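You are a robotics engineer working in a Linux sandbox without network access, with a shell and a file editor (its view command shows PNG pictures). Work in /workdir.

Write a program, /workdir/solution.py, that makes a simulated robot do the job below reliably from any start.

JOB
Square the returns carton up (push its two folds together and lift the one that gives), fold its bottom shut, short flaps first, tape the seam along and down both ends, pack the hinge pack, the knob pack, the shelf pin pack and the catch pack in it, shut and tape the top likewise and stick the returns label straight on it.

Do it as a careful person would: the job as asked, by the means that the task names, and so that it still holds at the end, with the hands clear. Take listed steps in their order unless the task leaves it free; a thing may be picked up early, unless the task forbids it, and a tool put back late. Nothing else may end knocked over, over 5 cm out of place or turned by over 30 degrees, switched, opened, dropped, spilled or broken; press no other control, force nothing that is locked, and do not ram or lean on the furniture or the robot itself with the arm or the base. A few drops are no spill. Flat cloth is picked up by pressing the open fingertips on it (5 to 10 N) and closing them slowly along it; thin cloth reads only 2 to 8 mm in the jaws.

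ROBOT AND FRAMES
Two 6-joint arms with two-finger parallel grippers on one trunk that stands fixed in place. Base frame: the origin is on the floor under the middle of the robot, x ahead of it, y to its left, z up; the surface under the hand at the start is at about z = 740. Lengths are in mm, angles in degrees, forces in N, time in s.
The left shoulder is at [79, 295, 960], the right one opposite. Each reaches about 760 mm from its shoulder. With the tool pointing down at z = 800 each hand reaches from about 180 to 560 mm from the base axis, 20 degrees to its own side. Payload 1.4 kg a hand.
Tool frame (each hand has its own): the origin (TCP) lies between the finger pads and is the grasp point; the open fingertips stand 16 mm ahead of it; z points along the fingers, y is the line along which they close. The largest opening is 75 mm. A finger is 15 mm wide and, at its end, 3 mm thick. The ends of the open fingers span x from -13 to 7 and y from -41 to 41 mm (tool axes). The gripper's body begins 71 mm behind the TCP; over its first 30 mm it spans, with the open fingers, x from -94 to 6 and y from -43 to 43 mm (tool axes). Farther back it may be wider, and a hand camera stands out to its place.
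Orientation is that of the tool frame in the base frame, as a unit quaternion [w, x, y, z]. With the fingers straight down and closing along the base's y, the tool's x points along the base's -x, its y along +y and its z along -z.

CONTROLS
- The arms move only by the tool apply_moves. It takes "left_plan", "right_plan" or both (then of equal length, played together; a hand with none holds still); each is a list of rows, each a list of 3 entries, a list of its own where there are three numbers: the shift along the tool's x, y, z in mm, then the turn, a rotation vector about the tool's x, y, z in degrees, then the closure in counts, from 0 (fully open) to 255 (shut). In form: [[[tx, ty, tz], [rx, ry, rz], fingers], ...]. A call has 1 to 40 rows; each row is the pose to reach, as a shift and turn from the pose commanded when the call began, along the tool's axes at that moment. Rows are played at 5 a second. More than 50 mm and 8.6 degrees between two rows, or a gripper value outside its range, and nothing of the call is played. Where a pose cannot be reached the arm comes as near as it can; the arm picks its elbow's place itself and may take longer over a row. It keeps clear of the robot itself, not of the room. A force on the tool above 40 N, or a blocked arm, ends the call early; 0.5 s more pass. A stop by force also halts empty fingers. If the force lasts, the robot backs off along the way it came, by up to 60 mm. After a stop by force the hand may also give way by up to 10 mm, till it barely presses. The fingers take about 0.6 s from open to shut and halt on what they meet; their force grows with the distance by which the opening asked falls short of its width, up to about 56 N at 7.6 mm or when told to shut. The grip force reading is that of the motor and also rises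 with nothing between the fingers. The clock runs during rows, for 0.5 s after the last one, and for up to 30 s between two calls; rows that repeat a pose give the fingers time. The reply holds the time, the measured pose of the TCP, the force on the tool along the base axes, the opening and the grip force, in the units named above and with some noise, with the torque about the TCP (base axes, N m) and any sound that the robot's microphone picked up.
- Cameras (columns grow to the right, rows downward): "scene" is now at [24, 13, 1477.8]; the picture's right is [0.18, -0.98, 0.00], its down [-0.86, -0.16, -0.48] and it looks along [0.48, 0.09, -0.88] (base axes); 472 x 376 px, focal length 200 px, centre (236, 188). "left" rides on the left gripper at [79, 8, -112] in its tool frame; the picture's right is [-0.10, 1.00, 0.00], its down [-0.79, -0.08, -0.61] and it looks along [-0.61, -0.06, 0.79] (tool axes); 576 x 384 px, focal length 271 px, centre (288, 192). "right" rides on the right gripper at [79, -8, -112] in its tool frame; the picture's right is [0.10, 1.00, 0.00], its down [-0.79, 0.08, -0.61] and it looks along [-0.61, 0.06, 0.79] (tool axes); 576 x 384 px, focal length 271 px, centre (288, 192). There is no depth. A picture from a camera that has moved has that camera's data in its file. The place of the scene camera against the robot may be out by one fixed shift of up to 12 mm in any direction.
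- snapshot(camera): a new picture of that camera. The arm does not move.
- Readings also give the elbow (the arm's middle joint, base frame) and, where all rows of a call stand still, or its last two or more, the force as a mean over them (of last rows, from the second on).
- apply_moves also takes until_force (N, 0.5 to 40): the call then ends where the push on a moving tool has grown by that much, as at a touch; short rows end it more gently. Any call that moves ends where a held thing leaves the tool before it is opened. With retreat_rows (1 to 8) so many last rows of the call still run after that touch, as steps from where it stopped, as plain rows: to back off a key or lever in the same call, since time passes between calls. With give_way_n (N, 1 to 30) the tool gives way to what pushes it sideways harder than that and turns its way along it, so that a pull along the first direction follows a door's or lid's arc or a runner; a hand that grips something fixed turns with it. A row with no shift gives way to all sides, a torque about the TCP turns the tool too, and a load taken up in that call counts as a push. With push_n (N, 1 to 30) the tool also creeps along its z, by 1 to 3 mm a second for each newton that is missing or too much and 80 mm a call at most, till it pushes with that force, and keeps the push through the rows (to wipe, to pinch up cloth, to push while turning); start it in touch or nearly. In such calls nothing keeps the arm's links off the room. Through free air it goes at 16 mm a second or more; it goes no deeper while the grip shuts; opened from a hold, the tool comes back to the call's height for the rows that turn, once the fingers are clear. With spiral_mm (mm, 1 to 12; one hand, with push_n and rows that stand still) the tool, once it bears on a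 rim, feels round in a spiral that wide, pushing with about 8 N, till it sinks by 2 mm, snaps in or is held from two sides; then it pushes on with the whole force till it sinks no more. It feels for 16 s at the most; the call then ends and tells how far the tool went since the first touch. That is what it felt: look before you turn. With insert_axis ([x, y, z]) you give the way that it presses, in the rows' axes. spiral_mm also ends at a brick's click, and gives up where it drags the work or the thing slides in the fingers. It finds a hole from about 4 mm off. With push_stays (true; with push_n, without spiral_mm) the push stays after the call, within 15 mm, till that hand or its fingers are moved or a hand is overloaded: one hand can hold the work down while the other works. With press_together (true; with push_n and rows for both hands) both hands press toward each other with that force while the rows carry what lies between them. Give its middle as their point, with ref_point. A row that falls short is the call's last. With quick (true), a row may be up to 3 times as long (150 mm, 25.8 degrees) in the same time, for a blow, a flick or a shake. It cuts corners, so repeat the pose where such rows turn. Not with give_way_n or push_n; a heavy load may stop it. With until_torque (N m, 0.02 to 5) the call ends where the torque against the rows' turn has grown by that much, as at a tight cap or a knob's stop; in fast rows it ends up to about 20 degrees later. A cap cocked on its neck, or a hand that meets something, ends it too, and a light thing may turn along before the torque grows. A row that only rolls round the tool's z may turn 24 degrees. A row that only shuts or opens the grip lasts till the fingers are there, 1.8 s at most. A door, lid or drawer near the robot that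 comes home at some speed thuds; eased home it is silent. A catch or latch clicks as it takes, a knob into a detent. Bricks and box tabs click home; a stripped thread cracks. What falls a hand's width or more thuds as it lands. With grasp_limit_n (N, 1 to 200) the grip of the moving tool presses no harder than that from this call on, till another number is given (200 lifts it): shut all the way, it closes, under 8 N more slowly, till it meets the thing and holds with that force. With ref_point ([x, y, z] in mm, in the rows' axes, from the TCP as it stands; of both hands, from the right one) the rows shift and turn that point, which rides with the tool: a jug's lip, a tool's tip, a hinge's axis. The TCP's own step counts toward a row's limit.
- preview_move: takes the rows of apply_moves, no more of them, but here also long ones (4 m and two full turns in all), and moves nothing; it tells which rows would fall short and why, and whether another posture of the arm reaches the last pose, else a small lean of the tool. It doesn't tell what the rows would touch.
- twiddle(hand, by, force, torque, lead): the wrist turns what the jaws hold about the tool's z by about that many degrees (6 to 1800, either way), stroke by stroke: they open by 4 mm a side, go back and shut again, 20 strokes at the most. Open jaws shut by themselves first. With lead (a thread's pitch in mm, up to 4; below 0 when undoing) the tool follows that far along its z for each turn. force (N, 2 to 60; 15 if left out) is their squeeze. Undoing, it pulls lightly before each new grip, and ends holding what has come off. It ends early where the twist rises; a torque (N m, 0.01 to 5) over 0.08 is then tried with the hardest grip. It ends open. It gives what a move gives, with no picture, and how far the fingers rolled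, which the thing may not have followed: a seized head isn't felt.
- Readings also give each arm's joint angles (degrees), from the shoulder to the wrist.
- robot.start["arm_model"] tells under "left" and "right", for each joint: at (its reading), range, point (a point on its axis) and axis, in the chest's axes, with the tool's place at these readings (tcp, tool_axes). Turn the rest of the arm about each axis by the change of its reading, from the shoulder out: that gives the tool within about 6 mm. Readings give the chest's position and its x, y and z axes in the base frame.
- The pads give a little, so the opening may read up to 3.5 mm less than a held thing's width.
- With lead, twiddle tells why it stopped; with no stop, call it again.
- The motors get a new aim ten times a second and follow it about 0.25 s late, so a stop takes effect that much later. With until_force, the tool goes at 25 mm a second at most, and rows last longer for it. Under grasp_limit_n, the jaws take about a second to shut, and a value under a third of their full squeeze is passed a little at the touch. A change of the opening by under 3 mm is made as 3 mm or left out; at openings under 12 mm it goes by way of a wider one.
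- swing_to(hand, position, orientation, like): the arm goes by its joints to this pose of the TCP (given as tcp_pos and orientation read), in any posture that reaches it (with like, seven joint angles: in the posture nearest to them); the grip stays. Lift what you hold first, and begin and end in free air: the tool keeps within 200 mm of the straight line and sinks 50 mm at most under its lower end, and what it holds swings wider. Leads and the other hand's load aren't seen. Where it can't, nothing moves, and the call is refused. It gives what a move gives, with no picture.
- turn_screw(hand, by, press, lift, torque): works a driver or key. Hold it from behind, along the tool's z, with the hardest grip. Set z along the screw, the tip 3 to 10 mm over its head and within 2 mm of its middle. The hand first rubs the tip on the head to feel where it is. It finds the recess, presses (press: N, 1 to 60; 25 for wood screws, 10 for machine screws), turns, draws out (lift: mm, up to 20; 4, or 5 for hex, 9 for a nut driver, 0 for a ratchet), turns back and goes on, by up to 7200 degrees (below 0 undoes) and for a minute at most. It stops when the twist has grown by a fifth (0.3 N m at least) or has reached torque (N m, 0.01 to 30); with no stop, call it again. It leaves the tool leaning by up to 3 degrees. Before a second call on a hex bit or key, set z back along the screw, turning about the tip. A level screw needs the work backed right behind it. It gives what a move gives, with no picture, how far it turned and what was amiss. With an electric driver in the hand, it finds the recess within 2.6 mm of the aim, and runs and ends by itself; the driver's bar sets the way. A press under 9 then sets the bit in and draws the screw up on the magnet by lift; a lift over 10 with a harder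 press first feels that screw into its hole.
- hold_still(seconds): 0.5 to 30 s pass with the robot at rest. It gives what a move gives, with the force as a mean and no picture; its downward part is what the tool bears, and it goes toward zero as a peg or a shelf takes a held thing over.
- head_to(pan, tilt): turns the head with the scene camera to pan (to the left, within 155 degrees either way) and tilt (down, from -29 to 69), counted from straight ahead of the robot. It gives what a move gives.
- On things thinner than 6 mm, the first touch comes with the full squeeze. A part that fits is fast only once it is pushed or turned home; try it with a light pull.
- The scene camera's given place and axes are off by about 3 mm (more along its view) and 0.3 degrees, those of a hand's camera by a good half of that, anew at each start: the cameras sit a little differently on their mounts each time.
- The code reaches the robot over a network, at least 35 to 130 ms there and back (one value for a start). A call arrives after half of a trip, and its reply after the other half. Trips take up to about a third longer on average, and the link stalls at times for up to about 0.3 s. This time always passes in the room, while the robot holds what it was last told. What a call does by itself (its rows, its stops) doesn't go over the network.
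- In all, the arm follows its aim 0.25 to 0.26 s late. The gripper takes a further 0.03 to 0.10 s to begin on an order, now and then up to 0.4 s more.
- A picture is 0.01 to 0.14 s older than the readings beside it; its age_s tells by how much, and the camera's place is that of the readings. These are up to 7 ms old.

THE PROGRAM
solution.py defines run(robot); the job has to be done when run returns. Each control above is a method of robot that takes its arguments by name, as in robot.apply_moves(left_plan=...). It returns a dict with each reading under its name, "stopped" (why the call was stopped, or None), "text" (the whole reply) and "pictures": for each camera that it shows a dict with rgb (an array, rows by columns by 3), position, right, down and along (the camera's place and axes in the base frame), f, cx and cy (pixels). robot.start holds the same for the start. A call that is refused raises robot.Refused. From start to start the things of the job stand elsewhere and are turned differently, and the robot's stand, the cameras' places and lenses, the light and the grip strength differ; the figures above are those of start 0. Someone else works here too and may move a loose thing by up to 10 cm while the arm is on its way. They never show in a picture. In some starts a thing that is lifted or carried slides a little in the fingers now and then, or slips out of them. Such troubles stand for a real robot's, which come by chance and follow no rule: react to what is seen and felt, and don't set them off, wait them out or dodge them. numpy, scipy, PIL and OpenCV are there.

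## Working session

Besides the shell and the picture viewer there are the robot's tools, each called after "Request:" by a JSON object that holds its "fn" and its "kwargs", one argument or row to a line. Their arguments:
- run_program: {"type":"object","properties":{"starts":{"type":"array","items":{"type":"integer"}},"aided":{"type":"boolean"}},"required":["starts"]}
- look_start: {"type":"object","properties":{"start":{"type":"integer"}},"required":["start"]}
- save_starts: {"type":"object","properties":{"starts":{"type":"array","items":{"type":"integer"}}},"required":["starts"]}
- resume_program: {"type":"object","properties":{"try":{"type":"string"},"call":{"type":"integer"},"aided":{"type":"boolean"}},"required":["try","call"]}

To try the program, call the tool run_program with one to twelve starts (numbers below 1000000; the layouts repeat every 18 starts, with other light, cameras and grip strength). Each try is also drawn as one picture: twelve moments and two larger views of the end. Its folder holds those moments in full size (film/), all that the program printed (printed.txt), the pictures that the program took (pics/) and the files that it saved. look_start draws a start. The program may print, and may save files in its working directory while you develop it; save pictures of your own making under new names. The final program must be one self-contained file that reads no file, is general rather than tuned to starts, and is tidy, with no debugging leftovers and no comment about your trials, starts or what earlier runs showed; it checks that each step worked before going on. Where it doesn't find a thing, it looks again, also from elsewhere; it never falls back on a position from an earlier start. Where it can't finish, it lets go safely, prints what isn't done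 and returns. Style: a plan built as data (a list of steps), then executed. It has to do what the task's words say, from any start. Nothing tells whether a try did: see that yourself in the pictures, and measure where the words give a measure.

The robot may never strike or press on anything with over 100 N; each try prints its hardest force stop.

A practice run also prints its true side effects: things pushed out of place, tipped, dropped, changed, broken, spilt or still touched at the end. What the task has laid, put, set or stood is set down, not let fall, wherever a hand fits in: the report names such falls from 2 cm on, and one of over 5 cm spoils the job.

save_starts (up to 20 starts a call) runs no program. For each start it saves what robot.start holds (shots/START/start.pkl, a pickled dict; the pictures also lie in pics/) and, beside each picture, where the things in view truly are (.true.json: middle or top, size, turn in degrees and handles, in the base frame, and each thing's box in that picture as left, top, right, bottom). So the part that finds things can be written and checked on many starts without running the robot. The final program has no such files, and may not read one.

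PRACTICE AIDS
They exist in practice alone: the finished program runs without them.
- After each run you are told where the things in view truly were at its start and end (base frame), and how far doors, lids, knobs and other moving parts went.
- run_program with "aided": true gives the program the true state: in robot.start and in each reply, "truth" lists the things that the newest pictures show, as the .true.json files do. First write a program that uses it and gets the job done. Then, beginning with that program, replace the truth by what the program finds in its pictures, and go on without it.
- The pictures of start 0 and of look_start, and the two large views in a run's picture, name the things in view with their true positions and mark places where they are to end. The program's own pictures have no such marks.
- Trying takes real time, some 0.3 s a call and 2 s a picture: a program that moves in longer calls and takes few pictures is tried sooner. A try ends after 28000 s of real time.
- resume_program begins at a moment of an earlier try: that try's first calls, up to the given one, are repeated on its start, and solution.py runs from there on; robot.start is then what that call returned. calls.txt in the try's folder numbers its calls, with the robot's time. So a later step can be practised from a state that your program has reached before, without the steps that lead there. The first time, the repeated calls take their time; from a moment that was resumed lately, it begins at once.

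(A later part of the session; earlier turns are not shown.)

```bash
cd /workdir; cat src/h_steps.py
```

```text
from e_plan import *


# ---------------------------------------------------------------- the steps of the job

def leaning(toward, deg, side):
    """The tool points down, its tip leaning toward a direction; the fingers close along side."""
    return axes(-Z * cosd(deg) + unit(toward) * sind(deg), side)


def attitudes():
    """Tool orientations all over the lower hemisphere and a little beyond."""
    ways = [(lean, swing, roll) for lean in range(0, 101, 10)
            for swing in np.linspace(0, 360, max(1, round(30 * sind(lean))), endpoint=False)
            for roll in range(0, 360, 15)]
    lean, swing, roll = np.array(ways).T
    return rot(Z, swing) @ rot(Y, -lean) @ rot(Z, roll - swing) @ DOWN


ATTITUDES = attitudes()
RAMP, RAMP_POINT = unit((1, 0, 1)), vec(-31, 0, -6)
TIP_CORNERS = np.array([(x, y, 16.0) for x in (-8, 7) for y in (-3, 3)])


def touching(spot, normal, R):
    """Tool poses that put the shut fingertips on a spot of a face."""
    depth = -(((TIP_CORNERS - TIP) @ np.swapaxes(R, -1, -2)) @ normal).min(axis=-1)
    return placed(TIP, spot + depth[..., None] * normal, R)


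def slant(R, normal):
    """The angle between the fingers and the way into a face."""
    return np.degrees(np.arccos(np.clip(-R[..., 2] @ normal, -1, 1)))


FINGER_EDGES = np.vstack([line((a, y * 3, 16), (b, y * 14, -20), 13) for a, b in ((-8, -45), (7, 9)) for y in (1, -1)])


def press(flap, angle, reach=58.0):
    """Poses, their costs and the force with which shut fingers push on a flap's face, or hook over its edge."""
    points = (FINGER_EDGES - TIP) @ np.swapaxes(flap.R.T @ ATTITUDES, -1, -2)
    over = points[..., 0] < Carton.FLAP - reach
    depth = -np.where(over, points[..., 2], 0).min(axis=1)
    good = (depth < 28) & (slant(ATTITUDES, flap.R[:, 2]) < 115)
    R, depth = ATTITUDES[good], depth[good]
    poses = placed(TIP, flap @ (vec(reach, 0, 2) + depth[:, None] * Z), R)
    force = -flap.R[:, 2] * np.interp(angle, (0, 40), (100, 320)) / reach
    return poses, slant(R, flap.R[:, 2]) ** 2 / 400, force


def wedge(flap, angle):
    """The same for the slanted backs of the fingers bearing down on its edge, which pins the carton to the table."""
    inward = flap.R[:, 0] * sind(angle) - flap.R[:, 2] * cosd(angle)
    ramp, best = ATTITUDES @ RAMP, min(22, 72 - angle)
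    slope = atan2d(ramp[:, 2], ramp @ inward)
    good = (np.abs(slope - best) < 10) & (ramp @ inward > 0.6)
    R, ramp, slope = ATTITUDES[good], ramp[good], slope[good, None]
    normal = Z * cosd(slope) - inward * sind(slope)
    edge = flap @ (X * Carton.FLAP) + Z * Carton.FLAP * (1 - cosd(min(angle, 0)))
    lift = 9 * np.abs((R[..., 1] * normal).sum(-1, keepdims=True)) + 1
    cost = (slope[:, 0] - best) ** 2 / 20 + 20 * (ramp @ flap.R[:, 1]) ** 2 + 20 * R[:, 2, 1] ** 2
    return placed(RAMP_POINT, edge + normal * lift, R), cost, inward * 1.6 - Z * 3.5


def rest_angle(folded):
    """Where a flap springs back to."""
    return 0.65 * (folded - 15)


# Where each pack goes (along and across the seam), the end it is held by, the tool's lean on it, and its tilt.
SLOTS = {"hinge pack": (56, 40, -1, 12, 24), "knob pack": (-34, 43, 1, -7, 24),
         "shelf pin pack": (57, -23, -1, 13, 0), "catch pack": (-28, -23, 1, -4, -2)}


class Job(Bench):
    CARRY_GRIP = Pose((-68, -18.5, -2), rot(Y, -25) @ DOWN)
    WORK_GRIP = Pose((-52, -18.5, -2), rot(Y, -5) @ rot(Z, 180) @ DOWN)

    @property
    def carton(self):
        return self.things["carton"]

    # ------------------------------------------------------------ the tape gun

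    def take_gun(self, grip):
        hand, gun = self.right, self.things["gun"]
        pose = gun.pose @ grip
        self.travel(hand, pose + Z * 70, 60)
        self.go(hand, pose + Z * 35, pose, step=12, rest=3)
        self.go(hand, Way(gap=0), rest=3)
        self.grip, self.gun = grip, self.things.pop("gun")
        hand.held = gun.balls(grip.inv())
        hand.weight, hand.weight_at = Gun.WEIGHT, grip.inv() @ Gun.BALANCE
        self.go(hand, pose + Z * 20, pose + Z * 70, step=10, rest=1)

    def lay_gun(self, place):
        hand, pose = self.right, place @ self.grip
        self.travel(hand, pose + Z * 60)
        self.go(hand, pose + Z * 10, step=15, rest=1)
        hand.held, hand.weight = np.zeros((0, 4)), 0.0
        self.go(hand, pose + Z * 5, pose, step=3, rest=2)
        self.go(hand, Way(gap=50), rest=3)
        self.go(hand, pose + Z * 70, step=20)
        self.gun.pose, self.things["gun"] = place, self.gun

    # ------------------------------------------------------------ squaring

    def square(self, shift=12):
        left, right, flat = self.left, self.right, self.carton.pose
        u = flat.R[:, 0]
        near, far = flat.p - u * 190 + Z * (743.5 - flat.p[2]), flat.p + u * 190 + Z * (743.5 - flat.p[2])
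        back, edge = vec(-1, -3, 16), vec(-1, 7.5, 16)

        def stop(off, up=0, force=0):
            return Way(placed(back, near - u * off + Z * (up - 3), leaning(u, 35, -u)), 0, u * force, back)

        def lift(angle, off=0, up=0, force=0, down=0):
            spot = far + u * (off + 160 * (cosd(angle) - 1)) + Z * (up + 160 * sind(angle))
            way = -u * cosd(0.42 * angle) - Z * sind(0.42 * angle)
            R = leaning(-u, np.interp(angle, (20, 88), (35, 15)), -u)
            return Way(placed(edge, spot, R), 9, way * force - Z * down, edge)

        self.travel(left, stop(12, 60).pose, 0, rest=0)
        self.travel(right, lift(2, 10, 60).pose, 9, rest=0)
        self.move({left: [stop(12, 25)], right: [lift(2, 10, 25)]}, rest=2)
        self.move({left: [stop(12), stop(-4), stop(0, 0, 9)],
                   right: [lift(2, 10, -4), lift(2, -4, -4), lift(2, 0, -4, 9)]}, step=4, rest=2)
        for angle, force in ((8, 14), (8, 22), (14, 18), (25, 13), (40, 9), (55, 6), (70, 5), (86, 4)):
            self.move({left: [stop(0, 0, 0.9 * force)], right: [lift(angle, 0, 0, force)]}, step=6, rest=1)
            self.watch(angle)
        self.move({left: [stop(-shift, 0, 3)] * 3,
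                   right: [lift(86, shift, 0, 4), lift(95, shift, -1, 3, 1), lift(105, shift, -2, 2, 4)]}, step=10, rest=1)
        self.go(left, stop(25 - shift, 5), stop(60 - shift, 160), stop(120 - shift, 200))
        self.watch(105)
        self.go(right, *[lift(angle, shift, -2, 0, 5) for angle in np.linspace(105, 136, 6)], step=8, rest=10)
        self.watch(136)
        self.go(right, *[lift(angle, shift, -1) for angle in np.linspace(136, 100, 7)], lift(90, shift, 4),
                lift(80, shift, 8), lift(70, shift, 15), lift(70, shift + 15, 60), step=10, rest=1)
        self.carton.flat = False
        self.carton.pose, self.carton.lean = Pose(near + u * (shift + 112) + Z * 79, flat.R @ rot(X, 90)), 0

    # ------------------------------------------------------------ turning the carton

    def stand_up(self, goal, drag=0.0):
        """Takes the lying carton by the flap on top of its near end and stands it at the goal, that end up.

        Dragging it along its seam as it lands takes out what it leans."""
        carton, key = self.carton, (1, Carton.LONG, 1)
        hinge = carton.pose.inv() @ carton.flap(*key).p
        start, end, yaw = carton.pose @ hinge, goal @ hinge, carton.pose.yaw
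        early = end + goal.R[:, 0] * drag
        first, along, slew, side = grid((0, 10, 20, 30), range(-60, 61, 30), range(-70, 71, 10), (1, -1))
        path = [(start + Z * 8, 2, yaw, -first), (start + Z * 50, 17, yaw, -0.7 * first),
                (vec(*start[:2], TABLE + 250), 45, yaw, -0.4 * first - 3), (early + Z * 62, 72, goal.yaw, -6),
                (early + Z * 34, 85, goal.yaw, -6), (early + Z * 2, 90, goal.yaw, 15), (end + Z * 2, 90, goal.yaw, 15),
                (end, 90, goal.yaw, 0)]
        grips = placed(TIP, (Carton.FLAP - 24) * X + along[:, None] * Y, rot(Z, slew) @ axes(-X, side[:, None] * Z))
        stages = []
        for point, angle, turn, bend in path:
            twin = carton.at(placed(hinge, point, rot(Z, turn) @ rot(X, 90 - angle)))
            stages.append(Stage(twin.flap(*key, bend) @ grips, 0, self.blocks("carton") + twin.blocks(key)))
        before = carton.pose.R[:, 2] * 40
        level_with = stages[0].poses + Z * (start[2] - stages[0].poses.p[:, 2:])
        stages.insert(0, Stage(level_with, first ** 2 / 60 + along ** 2 / 300 + slew ** 2 / 600, self.blocks(), 54,
                               shifts=[before]))
        stages.append(Stage(stages[-1].poses + Z * 60, 0, self.blocks("carton") + twin.blocks(), 40))
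        hand, poses = self.plan_grip(stages, "stand the carton up")
        self.travel(hand, poses[0] + before, 54)
        self.go(hand, poses[0], step=12, rest=2)
        self.go(hand, Way(gap=24), Way(poses[1], 0), step=6, rest=4)
        self.watch("pinched")
        hand.weight = 1.9
        self.go(hand, *poses[2:6], step=14, turn=5, rest=3)
        self.watch("up")
        hand.weight = 0.0
        for pose in poses[6:9]:
            self.go(hand, pose, step=6, turn=4, rest=2)
            self.watch("down")
        self.go(hand, Way(gap=40), rest=4)
        self.go(hand, poses[9], step=15, rest=1)
        carton.pose = goal

    def carry(self, goal, air=24.0, squeeze=12.0):
        """Takes the carton between the fingertips on its end walls to the goal, up to a quarter turn on.

        The left hand's two spread fingertips turn it; the right hand's shut ones are the pivot."""
        left, right, carton = self.left, self.right, self.carton
        start, axis, gap = carton.pose, vec(0, 0, -8), 50
        corners = start.inv() @ np.vstack([block.balls(1000)[:, :3] for block in carton.blocks()])
        frames = []
        for part, lifted in ((0, 0), (0, 1), (0.25, 1), (0.5, 1), (0.75, 1), (1, 1), (1, 0)):
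            frame = start.toward(goal, part, axis)
            frames.append(frame + Z * (TABLE + air - (frame @ corners)[:, 2].min()) * lifted)
        scenes = [self.blocks("carton") + carton.at(frame).blocks() for frame in frames]

        def stages(sign, R, cost, gap, rigid):
            for k, (frame, blocks) in enumerate(zip(frames, scenes)):
                out, turned = sign * frame.R[:, 0], (frame.R if rigid else rot(Z, frame.yaw)) @ R
                yield Stage(touching(frame @ (axis + X * sign * 114), out, turned), cost, blocks, gap,
                            shifts=[out * 25] * (k in (0, len(frames) - 1)))

        lean = np.arange(-45, 46, 5)
        drives = [choose(left, list(stages(-1, rot(X, roll) @ axes(X, Y) @ rot(Y, lean), lean ** 2 / 100, gap, True)))
                  for roll in range(0, 360, 15)]
        drive, cost = min(drives, key=lambda option: option[1])
        if cost >= 1e3:
            raise Failure("the left hand has no room to turn the carton over")
        R = rot(Z, -start.yaw) @ ATTITUDES
        R = R[slant(R, X) < 55]
        pivot = self.plan(right, list(stages(1, R, slant(R, X) ** 2 / 100, 0, False)), "turn the carton over", smooth=6)
        paths = {hand: [Way(pose, gap, -sign * squeeze * frame.R[:, 0], TIP) for pose, frame in zip(poses, frames)]
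                 for hand, poses, gap, sign in ((left, drive, gap, -1), (right, pivot, 0, 1))}

        def loose(index, *offs):
            return {hand: [Way(path[index].pose - unit(path[index].push) * off, at=TIP) for off in offs]
                    for hand, path in paths.items()}

        for hand, ways in loose(0, 25).items():
            self.travel(hand, ways[0].pose, paths[hand][0].gap, rest=0)
        self.move(loose(0, 10), rest=2)
        self.move({hand: loose(0, 0)[hand] + path[:1] for hand, path in paths.items()}, step=6, rest=2)
        self.watch("squeezed")
        for k in range(1, len(frames)):
            self.move({hand: path[k:k + 1] for hand, path in paths.items()}, step=10, turn=5, rest=1)
            self.watch(f"turn{k}")
        self.move(loose(-1, 0, 25), step=8)
        carton.pose = goal

    # ------------------------------------------------------------ packing

    def pick(self, hand, name, pose):
        thing = self.things[name]
        self.travel(hand, pose + Z * 55, min(75, thing.size[1] + 24))
        self.go(hand, pose + Z * 25, pose, step=10, rest=2)
        self.watch("at")
        self.go(hand, Way(gap=0), rest=2, grasp_limit_n=22)
        hand.held = self.things.pop(name).balls(pose.inv() @ thing.pose)
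        self.go(hand, pose + Z * 20, pose + Z * 55, step=12, rest=1)
        self.watch("lifted")
        return thing

    def put(self, hand, name, thing, place, path):
        """Sets the held thing down along the path of tool poses, and goes back along it."""
        self.travel(hand, path[0])
        self.watch("above")
        self.go(hand, *path[1:], step=8, rest=2)
        self.watch("down")
        self.go(hand, Way(gap=thing.size[1] + 8), rest=3, grasp_limit_n=200)
        hand.held, thing.pose, self.things[name] = np.zeros((0, 4)), place, thing
        self.go(hand, *path[-2::-1], step=12, rest=1)
        self.watch("back")

    def pack_grips(self, name, pose):
        """The right hand's two poses on a pack that lies so, which suit its place in the carton."""
        length, _, height = self.things[name].size
        end, lean = SLOTS[name][2:4]
        return pose @ Pose(R=rot(Z, (0, 180))) @ Pose((end * (length / 2 - 14), 0, height / 2 - 3),
                                                      rot(Z, 180) @ DOWN @ rot(Y, lean))

    def bring(self, name):
        """The left hand sets the pack down where the right hand can take it."""
        thing, blocks = self.things[name], self.blocks(name)
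        gap = min(75, thing.size[1] + 24)
        x, y, yaw = grid(range(300, 461, 20), range(-80, 81, 20), range(-90, 90, 15))
        places = level(x, y, thing.pose.p[2], yaw)
        grips = self.pack_grips(name, places[:, None])
        q, room = self.right.arm.inverse(grips)
        cost = strain(room - 8, clearance(self.right.arm.outline(q, self.right.tool(gap, True)), blocks) - 8).min(axis=1)
        cost += strain(90, clearance(carried(places, thing.balls(Pose())), blocks[1:]) - 20) + (x - 380) ** 2 / 3000
        best = np.argsort(cost)[:40]
        index, turn, end, along, lean = grid(best, (0, 180), (0, 180), (-12, 0, 12), range(-30, 46, 15))
        index = index.astype(int)
        grips = Pose(along[:, None] * X + Z * (thing.size[2] / 2 - 6), rot(Z, end) @ DOWN @ rot(Y, -lean))
        places = places[index] @ Pose(R=rot(Z, turn))
        stages = [Stage(thing.pose @ grips, cost[index] + lean ** 2 / 400 + along ** 2 / 100, blocks, gap, shifts=[Z * 55]),
                  Stage(places @ grips, 0, blocks, gap, shifts=[Z * 55])]
        hand, (start, end) = self.plan_grip(stages, f"fetch the {name}", [self.left])
        place = end @ start.inv() @ thing.pose
        self.put(hand, name, self.pick(hand, name, start), place, [end + Z * 55, end + Z * 15, end])

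    def stow(self, name):
        hand, thing, carton = self.right, self.things[name], self.carton
        x, y, _, _, tilt = SLOTS[name]
        _, width, height = thing.size
        stage = Stage(self.pack_grips(name, thing.pose), 0, self.blocks(name), min(75, width + 24), shifts=[Z * 55])
        start, = self.plan(hand, [stage], f"take the {name}")
        low = height / 2 * cosd(tilt) + width / 2 * abs(sind(tilt))
        end = self.pack_grips(name, carton.pose @ Pose((x, y, low - 47), rot(X, tilt)))[0]
        upright = Pose(carton.pose @ (-8, 0, 175), carton.pose.R @ rot(Z, 180) @ DOWN @ rot(Y, 8))
        slope = Z - carton.pose.R[:, 1] * 0.7 * sind(tilt)
        path = [upright, upright.toward(end + slope * 100, 0.55), end + slope * 60, end + Z * 20, end]
        place = carton.pose @ Pose((x, y + 0.25 * tilt, height / 2 - 47))
        self.put(hand, name, self.pick(hand, name, start), place, path)

    # ------------------------------------------------------------ folding flaps

    def flap_path(self, hand, kind, side, angles, back, contact, beside=None):
        """Waypoints for the shut fingers as they fold a flap of the upper end through the angles."""
        carton, stages, forces = self.carton, [], []
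        beyond = Block(carton.pose @ Pose((-hand.arm.side * (205, 250)[kind], 0, 300)), (400, 900, 400))
        for k, angle in enumerate(angles):
            twin = carton.at(carton.pose)
            twin.fold(kind, max(angle, carton.angles[1, kind, side]))
            poses, cost, force = contact(twin.flap(1, kind, side, angle), angle)
            others = beside and self.other(hand).outline(beside[k].pose, 0)
            stages.append(Stage(poses, cost, self.blocks("carton") + twin.blocks() + [beyond] * (not beside), 0, others,
                                shifts=[Z * 35] * (angle == back)))
            forces.append(force * (k > 1))
        return [Way(pose, 0, force, TIP) for pose, force in zip(self.plan(hand, stages, "fold the flaps"), forces)]

    def stroke(self, kind, angles, back, contact):
        """Both hands push a pair of flaps through the angles, come back to one of them, and lift off."""
        side = (-1, 1)[kind]
        first = self.flap_path(self.left, kind, side, angles, back, contact)
        paths = {self.left: first, self.right: self.flap_path(self.right, kind, -side, angles, back, contact, first)}
        for hand, path in paths.items():
            self.travel(hand, path[0].pose, 0, rest=0)
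        for k in range(1, len(angles)):
            self.move({hand: path[k:k + 1] for hand, path in paths.items()}, step=10, rest=1)
            self.watch(angles[k])
        k = angles.index(back)
        self.move({hand: [Way(way.pose, at=TIP) for way in path[:k - 1:-1]] + [path[k].pose + Z * 35]
                   for hand, path in paths.items()}, step=10)
        self.watch("off")

    def fold_short(self, over=142):
        self.stroke(Carton.SHORT, (-20, 0, 22, 44, 66), 22, wedge)
        self.carton.fold(Carton.SHORT, 33)
        self.stroke(Carton.SHORT, (12, 33, 55, 80, 100, 118, over), 80, press)
        self.carton.fold(Carton.SHORT, 84)

    def straddle(self, hand, kind, spots, twin, others=None):
        """The pose in which the open fingertips hold a pair of flaps down, best at the first of the spots."""
        carton = self.carton
        index, lean, slew, flip = grid(range(len(spots)), range(-70, 71, 5), (-10, -5, 0, 5, 10), (1, -1))
        R = rot(Z, slew + 90 * kind - 90) @ rot(Y, lean) @ axes(-Z, flip[:, None] * Y)
        top = np.column_stack([np.array(spots)[index.astype(int)], np.full(len(index), (51, 55)[kind])])
        poses = carton.pose @ touching(top, Z, R)
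        blocks = self.blocks("carton") + twin.blocks(*[(1, k, side) for k in {0, kind} for side in (1, -1)])
        stage = Stage(poses, index + slew ** 2 / 20 + lean ** 2 / 400, blocks, 75, others, shifts=[Z * (35, 70)[kind]])
        return self.plan(hand, [stage], "hold the flaps down")[0]

    def plan_swing(self, side, angles, hands=None, others=None):
        """A hand and its poses that pinch a long flap and turn it through the angles and back to its rest."""
        carton, key = self.carton, (1, Carton.LONG, side)
        out, along, slew, face = grid((48, 58), (-84, -60, -30, 0, 30, 60, 84), range(-110, 111, 10), (1, -1))
        grips = placed(TIP, out[:, None] * X + along[:, None] * Y, rot(Z, slew) @ axes(-X, face[:, None] * Z))
        blocks = self.blocks("carton") + carton.blocks(key)
        stages = []
        for k, angle in enumerate([*angles, rest_angle(angles[-1])]):
            poses, loose = carton.flap(*key, angle) @ grips, k in (0, len(angles))
            open_end = np.minimum((Carton.FLAP - out) / np.maximum(cosd(slew), 0.01),
                                  (108 - along * np.sign(slew)) / np.maximum(np.abs(sind(slew)), 0.01))
            stages.append(Stage(poses, (open_end - 24) ** 2 / 200, blocks, (4, 36)[loose], others if k < 3 else None,
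                                shifts=[-50 * poses.R[..., 2]] * loose))
        return self.plan_grip(stages, "fold a long flap", hands)

    def fold_long(self):
        carton, holder, angles = self.carton, self.right, (0, 22, 45, 60, 74)
        twin = carton.at(carton.pose)
        twin.angles[1, Carton.LONG, 1] = 45
        hold = self.straddle(holder, Carton.SHORT, [(0, y) for y in (-10, 0, -20, 10, -30, 20)], twin)
        self.travel(holder, hold + Z * 35, 75)
        self.go(holder, hold - Z * 10, step=10, rest=2)
        self.watch("held")
        for side in (1, -1):
            hand, poses = self.plan_swing(side, angles, *([self.left], holder.outline()) * (side == 1))
            self.travel(hand, poses[0] @ Pose(-50 * Z), 40)
            self.go(hand, poses[0], step=12, rest=2)
            self.go(hand, Way(gap=0), rest=4)
            self.watch("pinched")
            self.go(hand, *poses[1:3], step=8, turn=5, rest=2)
            self.watch(45)
            if side == 1:
                self.go(holder, hold + Z * 35, step=15)
                self.travel(holder, self.standby(holder))
            self.go(hand, *poses[3:5], step=8, turn=5, rest=2)
            self.watch(74)
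            self.go(hand, poses[3], poses[5], step=10, rest=1)
            self.go(hand, Way(gap=36), rest=3)
            self.go(hand, poses[5] @ Pose(-50 * Z), step=15)
            carton.angles[1, Carton.LONG, side] = rest_angle(angles[-1])
            self.watch("off")

    def crease_long(self):
        self.stroke(Carton.LONG, (8, 32, 52, 72, 91), 52, press)
        self.carton.fold(Carton.LONG, 50)

    # ------------------------------------------------------------ taping

    def gun_at(self, s, z, tilt, swing=0, bank=0):
        """The tool's pose that has the roller at s along the seam and at height z, the handle tilted ahead."""
        R = rot(Z, swing) @ rot(X, bank) @ rot(Y, -np.asarray(tilt)) @ np.column_stack([-Z, X, -Y])
        return self.carton.pose @ placed(Gun.ROLLER, (s, 0, z), R) @ self.grip

    def roll(self, *stations, **options):
        """Runs the roller through stations (s, z, tilt, push along the seam, push up)."""
        at = self.grip.inv() @ Gun.ROLLER
        ways = [Way(self.gun_at(s, z, tilt), 0, self.carton.pose.R @ vec(along, 0, up), at)
                for s, z, tilt, along, up in stations]
        self.go(self.right, *ways, **{"step": 9, "turn": 4, "rest": 1, **options})

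    def swept(self, *stations):
        return np.vstack([self.right.outline(self.gun_at(*station[:3])) for station in stations])

    def pin(self, hand, spots, others):
        """The pose in which the shut fingers bear down on one of the spots on the shut carton."""
        R = ATTITUDES[slant(ATTITUDES, Z) < 42]
        index, spot = grid(range(len(R)), range(len(spots))).astype(int)
        top = np.column_stack([spots, np.full(len(spots), 55)])
        stage = Stage(self.carton.pose @ touching(top[spot], Z, R[index]), slant(R[index], Z) ** 2 / 600,
                      self.blocks(), 0, others, shifts=[Z * 25])
        return self.plan(hand, [stage], "hold the carton", keep=600)[0]

    def tape(self):
        left, right, carton = self.left, self.right, self.carton
        twin = carton.at(carton.pose)
        twin.fold(Carton.LONG, 90)
        hold = self.straddle(left, Carton.LONG, [(x, 0) for x in (-70, -60, -80, -50)], twin, self.swept((30, 67, 3)))
        self.travel(left, hold + Z * 70, 75)
        self.go(left, hold + Z * 40, Way(hold + Z * 15, push=-8 * Z, at=TIP), Way(hold, push=-18 * Z, at=TIP),
                step=8, rest=2)
        carton.fold(Carton.LONG, 90)
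        self.watch("held")
        self.travel(right, self.gun_at(165, -14, 3))
        self.adjust()
        self.roll((140, -14, 3, 0, 0), (126, -14, 3, -7, 0), rest=2)
        self.roll((126, 50, 3, -7, 0), (122, 65, 3, -6, 0), (110, 66, 3, -2, -1), (98, 66, 3, 0, -8), (40, 66, 3, 0, -9))
        self.watch("top")
        self.go(left, Way(hold), hold + Z * 50, step=12)
        self.travel(left, self.aside(), 0)
        self.roll((-10, 64, 30, 0, -9), (-50, 63, 60, 0, -8), (-80, 63, 84, 0, -8))
        self.watch("tilted")
        last = [(-106, 63, 85, 1, -8), (-121, 60, 85, 4, -4), (-126, 46, 85, 7, -1), (-126, -20, 85, 7, 0)]
        pin = self.pin(left, grid((-40, -5, 30), (-40, 0)).T, self.swept((-80, 67, 84), *last))
        self.travel(left, pin + Z * 25, 0)
        self.go(left, pin, Way(pin, push=-16 * Z, at=TIP), step=8, rest=1)
        self.watch("pinned")
        self.roll(*last, rest=2)
        self.watch("down")
        self.roll((-130, -14, 85, 0, 0))
        self.go(left, Way(pin), pin + Z * 25, step=12)
        self.travel(left, self.aside(), 0)
        self.roll((-140, -14, 55, 0, 0), (-175, 10, 40, 0, 0), (-175, 100, 30, 0, 0), step=15, turn=6)
        self.watch("cut")

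    # ------------------------------------------------------------ the label

    def label_holds(self, grip):
        """The left hand's poses as it lays the label on the near half of the top, far end first, and backs off."""
        place = self.carton.pose @ Pose((0, -41, 55), rot(Z, -90))
        stations = ((40, 25, 0, 30), (40, 25, 0, 0), (25, 27, 0, 0), (12, 30, 0, 0), (4, 30, 0, 0), (4, 30, 26, 4),
                    (4, 30, 60, 45))
        return [place @ Pose((0, 57 - 100 * cosd(chord) - back, 100 * sind(chord) + up), rot(X, -tilt)) @ grip
                for chord, tilt, back, up in stations]

    def take_label(self):
        hand, label = self.left, self.things["feeder"].pose @ Pose((0, -26, 38))
        tilt, slew, face = grid((15, 20, 25, 30), range(-60, 61, 10), (1, -1))
        grips, back = placed(TIP, (0, 0, 0), rot(Z, slew) @ axes(Y, face[:, None] * Z)), -label.R[:, 1]
        start = label @ Pose((0, -43, 0), rot(X, -tilt)) @ grips
        stages = [Stage(start, tilt / 10 + slew ** 2 / 200, self.blocks("feeder"), 30, shifts=[back * 40, Z * 80])]
        stages += [Stage(poses, 0, self.blocks("carton")) for poses in self.label_holds(grips)]
        _, (start, *holds) = self.plan_grip(stages, "take the label", [hand])
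        self.travel(hand, start + back * 40, 30)
        self.go(hand, start, step=8, rest=2)
        self.go(hand, Way(gap=0), rest=4)
        self.go(hand, start + Z * 10 + back * 5, start + Z * 35 + back * 20, start + Z * 80 + back * 30, step=7, rest=1)
        hand.held = carried(start.inv() @ label, Block(Pose((0, 0, -25)), (76, 114, 50)).balls(30))
        return holds

    def stick_label(self, holds):
        left, right, carton = self.left, self.right, self.carton
        self.travel(left, holds[0], without=["carton"])
        self.watch("above")
        self.go(left, *holds[1:5], step=5, rest=2)
        left.held = np.zeros((0, 4))
        pin = self.pin(right, [(12, -41)], left.outline())
        self.travel(right, pin + Z * 25, 0)
        self.go(right, pin, Way(pin, push=-14 * Z, at=TIP), step=8, rest=1)
        self.go(left, Way(gap=12), rest=3)
        self.go(left, holds[5], step=4, rest=2)
        self.go(left, holds[6], step=10)
        self.watch("freed")
        self.travel(left, self.standby(left))
        self.go(right, Way(pin), pin + Z * 14, step=10)
        for along in (26, -12, -50):
            spot = pin + carton.pose.R[:, 0] * along
            self.go(right, spot + Z * 14, spot, Way(spot, push=-12 * Z, at=TIP), step=8, rest=2)
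            self.go(right, Way(spot), spot + Z * 14, step=10)
        self.go(right, spot + Z * 40)

    def aside(self):
        return self.left.arm.forward(vec(0, -30, 75, 60, 90, 0))

    def adjust(self):
        pass

    def viewpoint(self, hand, target, toward, distances=(220, 260, 300), sight=(-0.26, 0, 0.97)):
        """A pose from which the hand's camera sees the target, looking about in the given direction."""
        ray = ATTITUDES @ unit(sight)
        off = np.degrees(np.arccos(np.clip(ray @ unit(toward), -1, 1)))
        index, distance = grid(np.flatnonzero(off < 35), distances)
        index = index.astype(int)
        poses = placed((79, -8 * hand.arm.side, -113), target - ray[index] * distance[:, None], ATTITUDES[index])
        stage = Stage(poses, off[index] ** 2 / 40 + (distance - distances[0]) / 20, self.blocks(), hand.aim.gap,
                      self.other(hand).outline(), shifts=[-20 * ray[index]])
        return self.plan(hand, [stage], "look")[0]

    def standby(self, hand):
        return hand.arm.forward(vec(-5, 0, 95, 60, 90, 0))

    def watch(self, tag):
        pass
```

```bash
cd /workdir; cat dev/dg.py; cat dr lg; cat solution.py; cat dev/fitarm.py
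```

```text
# debugging layer over the tidy sources
import sys,pickle,os,time,glob,builtins
sys.path.insert(0,'/workdir/src')
import importlib
for _m in sorted(glob.glob('/workdir/src/?_*.py')): _last=importlib.import_module(os.path.basename(_m)[:-3]); globals().update({k:v for k,v in vars(_last).items() if not k.startswith('__')})
import e_plan
DRY=os.environ.get('DRY')
def log(*a,**k):
    with open('log.txt','a') as f: builtins.print(*a,file=f)
if not DRY: print=log
np.set_printoptions(precision=1,suppress=True,linewidth=220)
OFF={5:{'left':[0.91,0.16,-0.5,-2.56,0.75,-1.13],'right':[-0.06,0.21,-0.22,-1.66,1.66,-1.18]}}
I=lambda v:' '.join('%.0f'%x for x in v)
class Spy:
    def __init__(s,robot):
        s.r=robot; s.start=robot.start; s.Refused=robot.Refused; s.n=0; s.truth={}; s.fresh={}; s.note(robot.start)
    def note(s,r):
        if r.get('truth') is not None: s.fresh={t['name']:t for t in r['truth']}; s.truth.update(s.fresh)
    def __getattr__(s,name):
        def f(**kw):
            r=getattr(s.r,name)(**kw)
            if name!='preview_move': s.n+=1
            if name=='snapshot' and 'heard' in r.get('text',''): print('    (between calls)',[l for l in r['text'].split('\n') if 'heard' in l])
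            s.note(r); return r
        return f
class D(globals().get('Job',Bench)):
    verbose=False; abort=True; mem={}
    def __init__(s,robot,off=None):
        super().__init__(Spy(robot)); s.t0=time.time()
        if off:
            for h in s.hands: h.offset=np.array(OFF[off][h.name],float); h.aim.pose=h.pose()
    def keep(s):
        if DRY: return
        s.mem[s.robot.n]=pickle.dumps(([h.__dict__ for h in s.hands],s.robot.truth,{k:v for k,v in s.__dict__.items() if k not in('robot','hands','left','right','reading','t0','mem','verbose')})); pickle.dump(s.mem,open('states.pk','wb'))
    def mark(s,n): s.keep(); print(f'== {n} at call {s.robot.n}, clock {s.reading["clock"]:.0f}, real {time.time()-s.t0:.0f}')
    def resume(s,run,call):
        s.mem=pickle.load(open(glob.glob(f'/workdir/runs/{run:03d}_*/states.pk')[0],'rb')); s.mem={k:v for k,v in s.mem.items() if k<=call}
        d,T,rest=pickle.loads(s.mem[max(s.mem)]); s.robot.n=call; s.robot.truth={**T,**s.robot.truth} if not DRY else T; s.__dict__.update(rest)
        for h,x in zip(s.hands,d):
            h.__dict__.update(x)
            if DRY: s.robot.r.set(h)
            else: h.update(s.reading)
        return s
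    def play(s,rows,options):
        for hand,ws in rows.items():
            m=min(hand.arm.inverse(w.pose)[1] for w in ws)
            if m<2: print('  !! room',hand.name,round(m,1))
        ok=super().play(rows,options)
        if s.verbose or not ok:
            for hand in rows: s.show(hand)
        known=('clock','left_','right_','chest','head pan','left joints','right joints','stopped','stops so far')
        ex=[l for l in s.reading['text'].split('\n') if l and not l.startswith(known)]
        if ex or not ok: print('    TEXT',s.robot.n,ex,(s.reading['stopped'] or '')[:300])
        s.keep()
        if not ok and s.abort and not any(k.startswith('until') for k in options): raise SystemExit('stopped')
        return ok
    def plan(s,hand,stages,what,**o):
        poses,cost=choose(hand,stages,**o)
        if cost>25 or DRY:
            r=[hand.arm.inverse(p) for p in poses]
            c=[clearance(hand.arm.outline(q,hand.tool(st.gap,True)),st.blocks,st.others) for (q,_),st in zip(r,stages)]
            print(f'  plan {hand.name[0]} {what}: cost {cost:.0f} room {I([x[1] for x in r])} clear {I(c)}')
        if cost>=1e3: raise Failure(f"the {hand.name} hand has no room to {what}")
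        return poses
    def plan_grip(s,stages,what,hands=None):
        for hand in hands or s.hands:
            i,cost=choose_all(hand,stages)
            al=[((st.poses+sh)[i],st) for st in stages for sh in st.shifts]
            r=[hand.arm.inverse(p) for p,st in al]
            c=[clearance(hand.arm.outline(q,hand.tool(st.gap,True)),st.blocks,st.others) for (q,_),(_,st) in zip(r,al)]
            print(f'  grip {hand.name[0]} {what}: cost {cost:.0f} room {I([x[1] for x in r])} clear {I(c)} z0 {I(stages[0].poses[i].R[:,2]*10)} y0 {I(stages[0].poses[i].R[:,1]*10)} q {I(r[0][0])} .. {I(r[-1][0])}')
        return super().plan_grip(stages,what,hands)
    def show(s,hand):
        p=hand.pose(); a=hand.aim.pose
        print(f"[{s.robot.n}] {hand.name[0]} p={I(p.p)} e={I(p.p-a.p)}|{I(rotvec(p.R@a.R.T))} F={I(hand.force)} g={hand.gap:.0f}/{hand.squeeze:.0f} q={I(hand.q)}")
    def snap(s,c,name=None):
        P=dict(s.robot.snapshot(camera=c)['pictures'][c]); P['truth']=s.robot.fresh; P['cam']=c; P['q']={h.name:h.q.copy() for h in s.hands}; P['gap']={h.name:h.gap for h in s.hands}
        if name and not DRY: cv2.imwrite(name+'.png',P['rgb'][:,:,::-1]); pickle.dump(P,open(name+'.pkl','wb'))
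        return P
    def state(s,tag='',name=None):
        if DRY: return
        s.snap('scene',name); T=s.robot.fresh
        ab=lambda k:''.join(w[0] for w in k.split()[2:]).replace('f','F',1 if k.split()[2]=='front' else 0)
        print('   ##',s.robot.n,tag,' '.join(f"{ab(k)}={t['now']:.0f}" for k,t in sorted(T.items()) if 'now' in t and abs(t['now'])>1.5 and k.split()[2:]not in(['back','wall'],['right','wall'])),
              *[f"{k[8:] if k.startswith('returns') else k}:{I(t.get('centre',t.get('top')))} y{t['yaw']:.0f} t{t.get('tilt')}" for k,t in T.items() if 'now' not in t and not any(w in k for w in('pack','label','leaflet','inside'))])
    def from_truth(s):
        T=s.robot.truth
        for k,t in T.items():
            if k.endswith('pack'): s.things[k]=Pack(level(*t['centre'],t['yaw']),t['size'])
        t=T['label feeder']; s.things['feeder']=Thing(level(*t['centre'],t['yaw']),[((0,0,0),(120,118,76)),((0,-26,38),(76,114,2))])
        t=T['returns carton']; c=Carton(level(*t['centre'][:2],746,t['yaw'])@Pose((80,0,0))); c.flat=True; s.things['carton']=c
        s.things['gun']=Gun(level(398,-488,769,-16))
        s.things['leaflet']=Thing(level(745,-219,873,-85),[((0,0,0),(380,110,270))])
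    def true_carton(s):
        """pose of the squared carton from the truth, in the program's convention"""
        if DRY: return s.things['carton'].pose
        s.snap('scene'); T=s.robot.fresh
        W={k.split()[2]:t for k,t in T.items() if k.endswith('wall')}
        old=s.things['carton'].pose; out=[]
        for k,t in W.items():
            c,z=vec(*t['centre']),unit(vec(*t['axis'])); e=unit(vec(*t['pivot'])-c)
            if k=='back': u=e; m=c-82*rot(z,180-t['now'])@u
            else: d=e if k=='left' else -e; u=rot(z,-t['now'])@d; m=c+(112 if k=='left' else -112)*u
            out.append((m,u,z))
        if not out: print('   (walls unseen)'); return old
        m,x,z=np.mean(out,axis=0)
        t=list(W.items())[0]; lw=180-t[1]['now'] if t[0]=='back' else t[1]['now']; s.lw=lw
        if {'left','right'}<=set(W): x=vec(*W['right']['centre'])-vec(*W['left']['centre'])
        z=z*np.sign(z@old.R[:,2]+1e-6); x=x*np.sign(x@old.R[:,0])
        P=Pose(m,axes(z,np.cross(z,x))); k,t=list(W.items())[0]; c=vec(*t['centre']); e=unit(vec(*t['pivot'])-c)
        if k!='back': s.things['carton'].lean=atan2d(e@P.R[:,0]*np.sign(e@P.R[:,1]),abs(e@P.R[:,1]))
        return P
def away(g): g.robot.head_to(pan=150,tilt=-20)
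def _watch(s,tag):
    if DRY: return
    P=s.true_carton(); T=s.robot.fresh
    print('   ##',s.robot.n,tag,'mid',I(P.p),'yaw %.0f'%P.yaw,'z',I(P.R[:,2]*100),'dz %.0f'%(P.R[2,0]*224),'lw',T.get('returns carton left wall',{}).get('now'),'F',I(s.left.force),'|',I(s.right.force),' '.join(''.join(w[0] for w in k.split()[2:4]).replace('f','F')+'=%.0f'%v['now'] for k,v in sorted(T.items()) if 'flap' in k and abs(v['now'])>4))
D.watch=_watch
def _true_gun(s):
    hand=s.right; G=hand.pose()@s.grip.inv()
    if DRY: return G
    s.snap('right'); t=s.robot.fresh['red tape gun']; c=vec(*t['centre']); d=vec(*t['handles'][0])-c
    R=Rotation.align_vectors([unit(d)],[unit(G.R@vec(-94,-18.5,0))])[0].as_matrix()@G.R
    return Pose(c,R)
def _fix_grip(s):
    G=s.true_gun(); new=G.inv()@s.right.pose(); print('   grip fix',I((s.grip@new.inv()).p),I(rotvec((s.grip@new.inv()).R))); s.grip=new
D.true_gun=_true_gun; D.fix_grip=_fix_grip
def _adjust(s):
    s.carton.pose=s.true_carton(); s.fix_grip()
D.adjust=_adjust
def inspect(g,name,side=-1):
    c=g.carton; h=g.left if side<0 else g.right
    g.travel(h,g.viewpoint(h,c.pose@vec(114*side,0,20),c.pose.R@vec(-side,0,-.6))); g.snap(h.name,name)
def where(g,tag=''):
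    if DRY: return
    G=g.true_gun(); c=g.carton.pose; h=g.right
    fk=c.inv()@((h.pose()@g.grip.inv())@Gun.ROLLER); aim=c.inv()@((h.aim.pose@g.grip.inv())@Gun.ROLLER)
    u=c.R.T@G.R[:,0]
    print('   roller',tag,'true',I(c.inv()@(G@Gun.ROLLER)),'fk',I(fk),'aim',I(aim),'tilt %.0f bank %.0f'%(atan2d(u[0],-u[2]),np.degrees(np.arcsin(u[1]))),'F',I(c.R.T@h.force),'g %.1f'%h.gap,'q',I(h.q))
#!/usr/bin/env python3
# dry run of solution.py: perfect tracking; prints reach warnings
import os,sys,pickle,tempfile
os.environ['DRY']='1'; sys.path[:0]=['/workdir/dev','/workdir']
from dg import *
import lay
class Dry:
    class Refused(Exception): pass
    def __init__(s,n=5):
        s.start=pickle.load(open(f'/workdir/shots/{n}/start.pkl','rb')); s.start['truth']=list(lay.load(n).values()); s.r=dict(s.start); s.r['text']=''; s.r['stopped']=None; s.r['truth']=None
        s.cmd={h:Arm(h).forward(np.delete(np.array(s.r[h+'_joint angles']),2)) for h in HANDS}
    def set(s,h): s.r[h.name+'_joint angles']=list(np.insert(h.q,2,0)); s.r[h.name+'_finger_gap']=h.gap; s.cmd[h.name]=h.sent
    def apply_moves(s,**kw):
        for h in HANDS:
            if h+'_plan' in kw:
                p,r,c=kw[h+'_plan'][-1]; s.cmd[h]=s.cmd[h]@Pose(p,from_rotvec(r)); n=len(kw[h+'_plan'])
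                s.r[h+'_joint angles']=list(np.insert(Arm(h).inverse(s.cmd[h])[0],2,0)); s.r[h+'_finger_gap']=round(75*(1-c/255),1)
        s.r['clock']+=n/5+.6
        return dict(s.r)
    def hold_still(s,**kw): return dict(s.r)
    head_to=snapshot=hold_still
if __name__=='__main__':
    import solution
    os.chdir(tempfile.mkdtemp()); solution.run(Dry(int(sys.argv[1]) if len(sys.argv)>1 else 5))
#!/bin/bash
d=$(ls -d /workdir/runs/* | tail -${1:-1} | head -1); echo $d; cat $d/log.txt | cut -c1-${2:-190}
import sys; sys.path.insert(0,'/workdir/dev')
from dg import *
VIEWS={'left':[(57, 29, 93, 76, 126, 49), (-7, -35, 135, 50, 63, 75), (-7, -32, 146, 46, 55, 90), (38, 39, 102, -21, 42, 96), (40, 49, 55, 70, 40, -2), (50, 46, 63, 70, 110, -85), (52, 7, 135, -21, 99, -103)],
'right':[(38, 35, 75, 48, 44, 33), (-50, 6, 148, 22, 20, 102), (-84, -2, 137, 21, 45, 107), (15, 27, 97, 77, 137, 39), (78, -35, 145, 74, 150, -40), (42, 15, 116, 23, 75, -105), (-8, 4, 111, 63, 80, -23)]}
def run(robot):
    g=D(robot); L,R=g.hands
    g.things['x']=Thing(Pose(),[((450,0,780),(600,1800,76)),((630,-150,873),(200,700,280)),((400,450,1100),(1200,100,900))])
    aside=lambda h:h.arm.forward(vec(0,-30,75,60,90,0))
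    g.robot.head_to(pan=-10,tilt=62)
    g.travel(R,aside(R),75)
    for h in (L,R):
        for k,q in enumerate(VIEWS[h.name]):
            g.travel(h,h.arm.forward(vec(*q)),75,rest=2); g.snap(h.name,h.name+str(k))
        g.travel(h,aside(h))
    g.snap('scene','scene'); g.mark('done')
    if not DRY: pickle.dump(g.robot.truth,open('truth.pk','wb'))
    away(g)
import sys; sys.path.insert(0,'/workdir/src')
from b_arm import *
import pickle
np.set_printoptions(precision=2,suppress=True,linewidth=200)
sets=[]
for n in (16,3):
    d=pickle.load(open(f'/workdir/runs/081_start{n}/cal.pk','rb'))
    for h in HANDS:
        r=[x for x in d if x['hand']==h and x['t']]
        sets.append(dict(n=n,h=h,arm=Arm(h),q=np.array([x['q'] for x in r]),aim=np.array([x['aim'] for x in r]),c=np.array([x['t']['centre'] for x in r]),d=np.array([x['d'] for x in r]),r=r))
def moments(a,q):
    """torque on each joint of a unit weight at several places, Nm/N"""
    sh,el,wr,ce=a.joints(q); P=a.forward(q)
    pts=[(1,el),(2,wr),(3,ce),(5,P@vec(0,0,0)),(5,P@vec(-44,0,0)),(5,P@vec(-44,0,-166))]
    return np.array([a.jacobian(q,p)[2]*(np.arange(6)<=k)*-1e-3 for k,p in pts])
for s in sets: s['M']=np.array([moments(s['arm'],q) for q in s['q']])
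W=vec(12,9,4,1.5,1.5,6)
def fit(model,nx,show=True):
    def res(x):
        out=[]
        for k,s in enumerate(sets):
            y=x[k*9:k*9+9]; dq=model(s,k,x[36:])
            out.append(s['arm'].forward(s['q']+y[:6]+dq)@y[6:9]-s['c'])
        return out
    r=optimize.least_squares(lambda x:np.r_[np.concatenate(res(x)).ravel(),x*.02],np.zeros(36+nx),loss='soft_l1')
    o=res(r.x); print('rms',[e.std(0) for e in o]); 
    if show: print(r.x[:36].reshape(4,9)); print(r.x[36:])
    return r.x,o
if __name__=='__main__':
    for s in sets:
        s['tau']=np.einsum('nkj,k->nj',s['M'],W); print(s['n'],s['h'],len(s['q']),'tau',s['tau'].mean(0),s['tau'].std(0))
        i=np.flatnonzero(s['d']==1)
        for k in i: print('  dq',s['q'][k]-s['q'][k+1],'dc-dfk',s['c'][k]-s['c'][k+1]-(s['arm'].forward(s['q'][k])@vec(0,0,12)-s['arm'].forward(s['q'][k+1])@vec(0,0,12)))
    fit(lambda s,k,x:0,0)
    fit(lambda s,k,x:s['tau']*x,6)
    fit(lambda s,k,x:s['tau']*x[:6]+np.tanh(s['tau']/.05)*x[6:],12)
    fit(lambda s,k,x:s['tau']*x[6*k:6*k+6],24)
```

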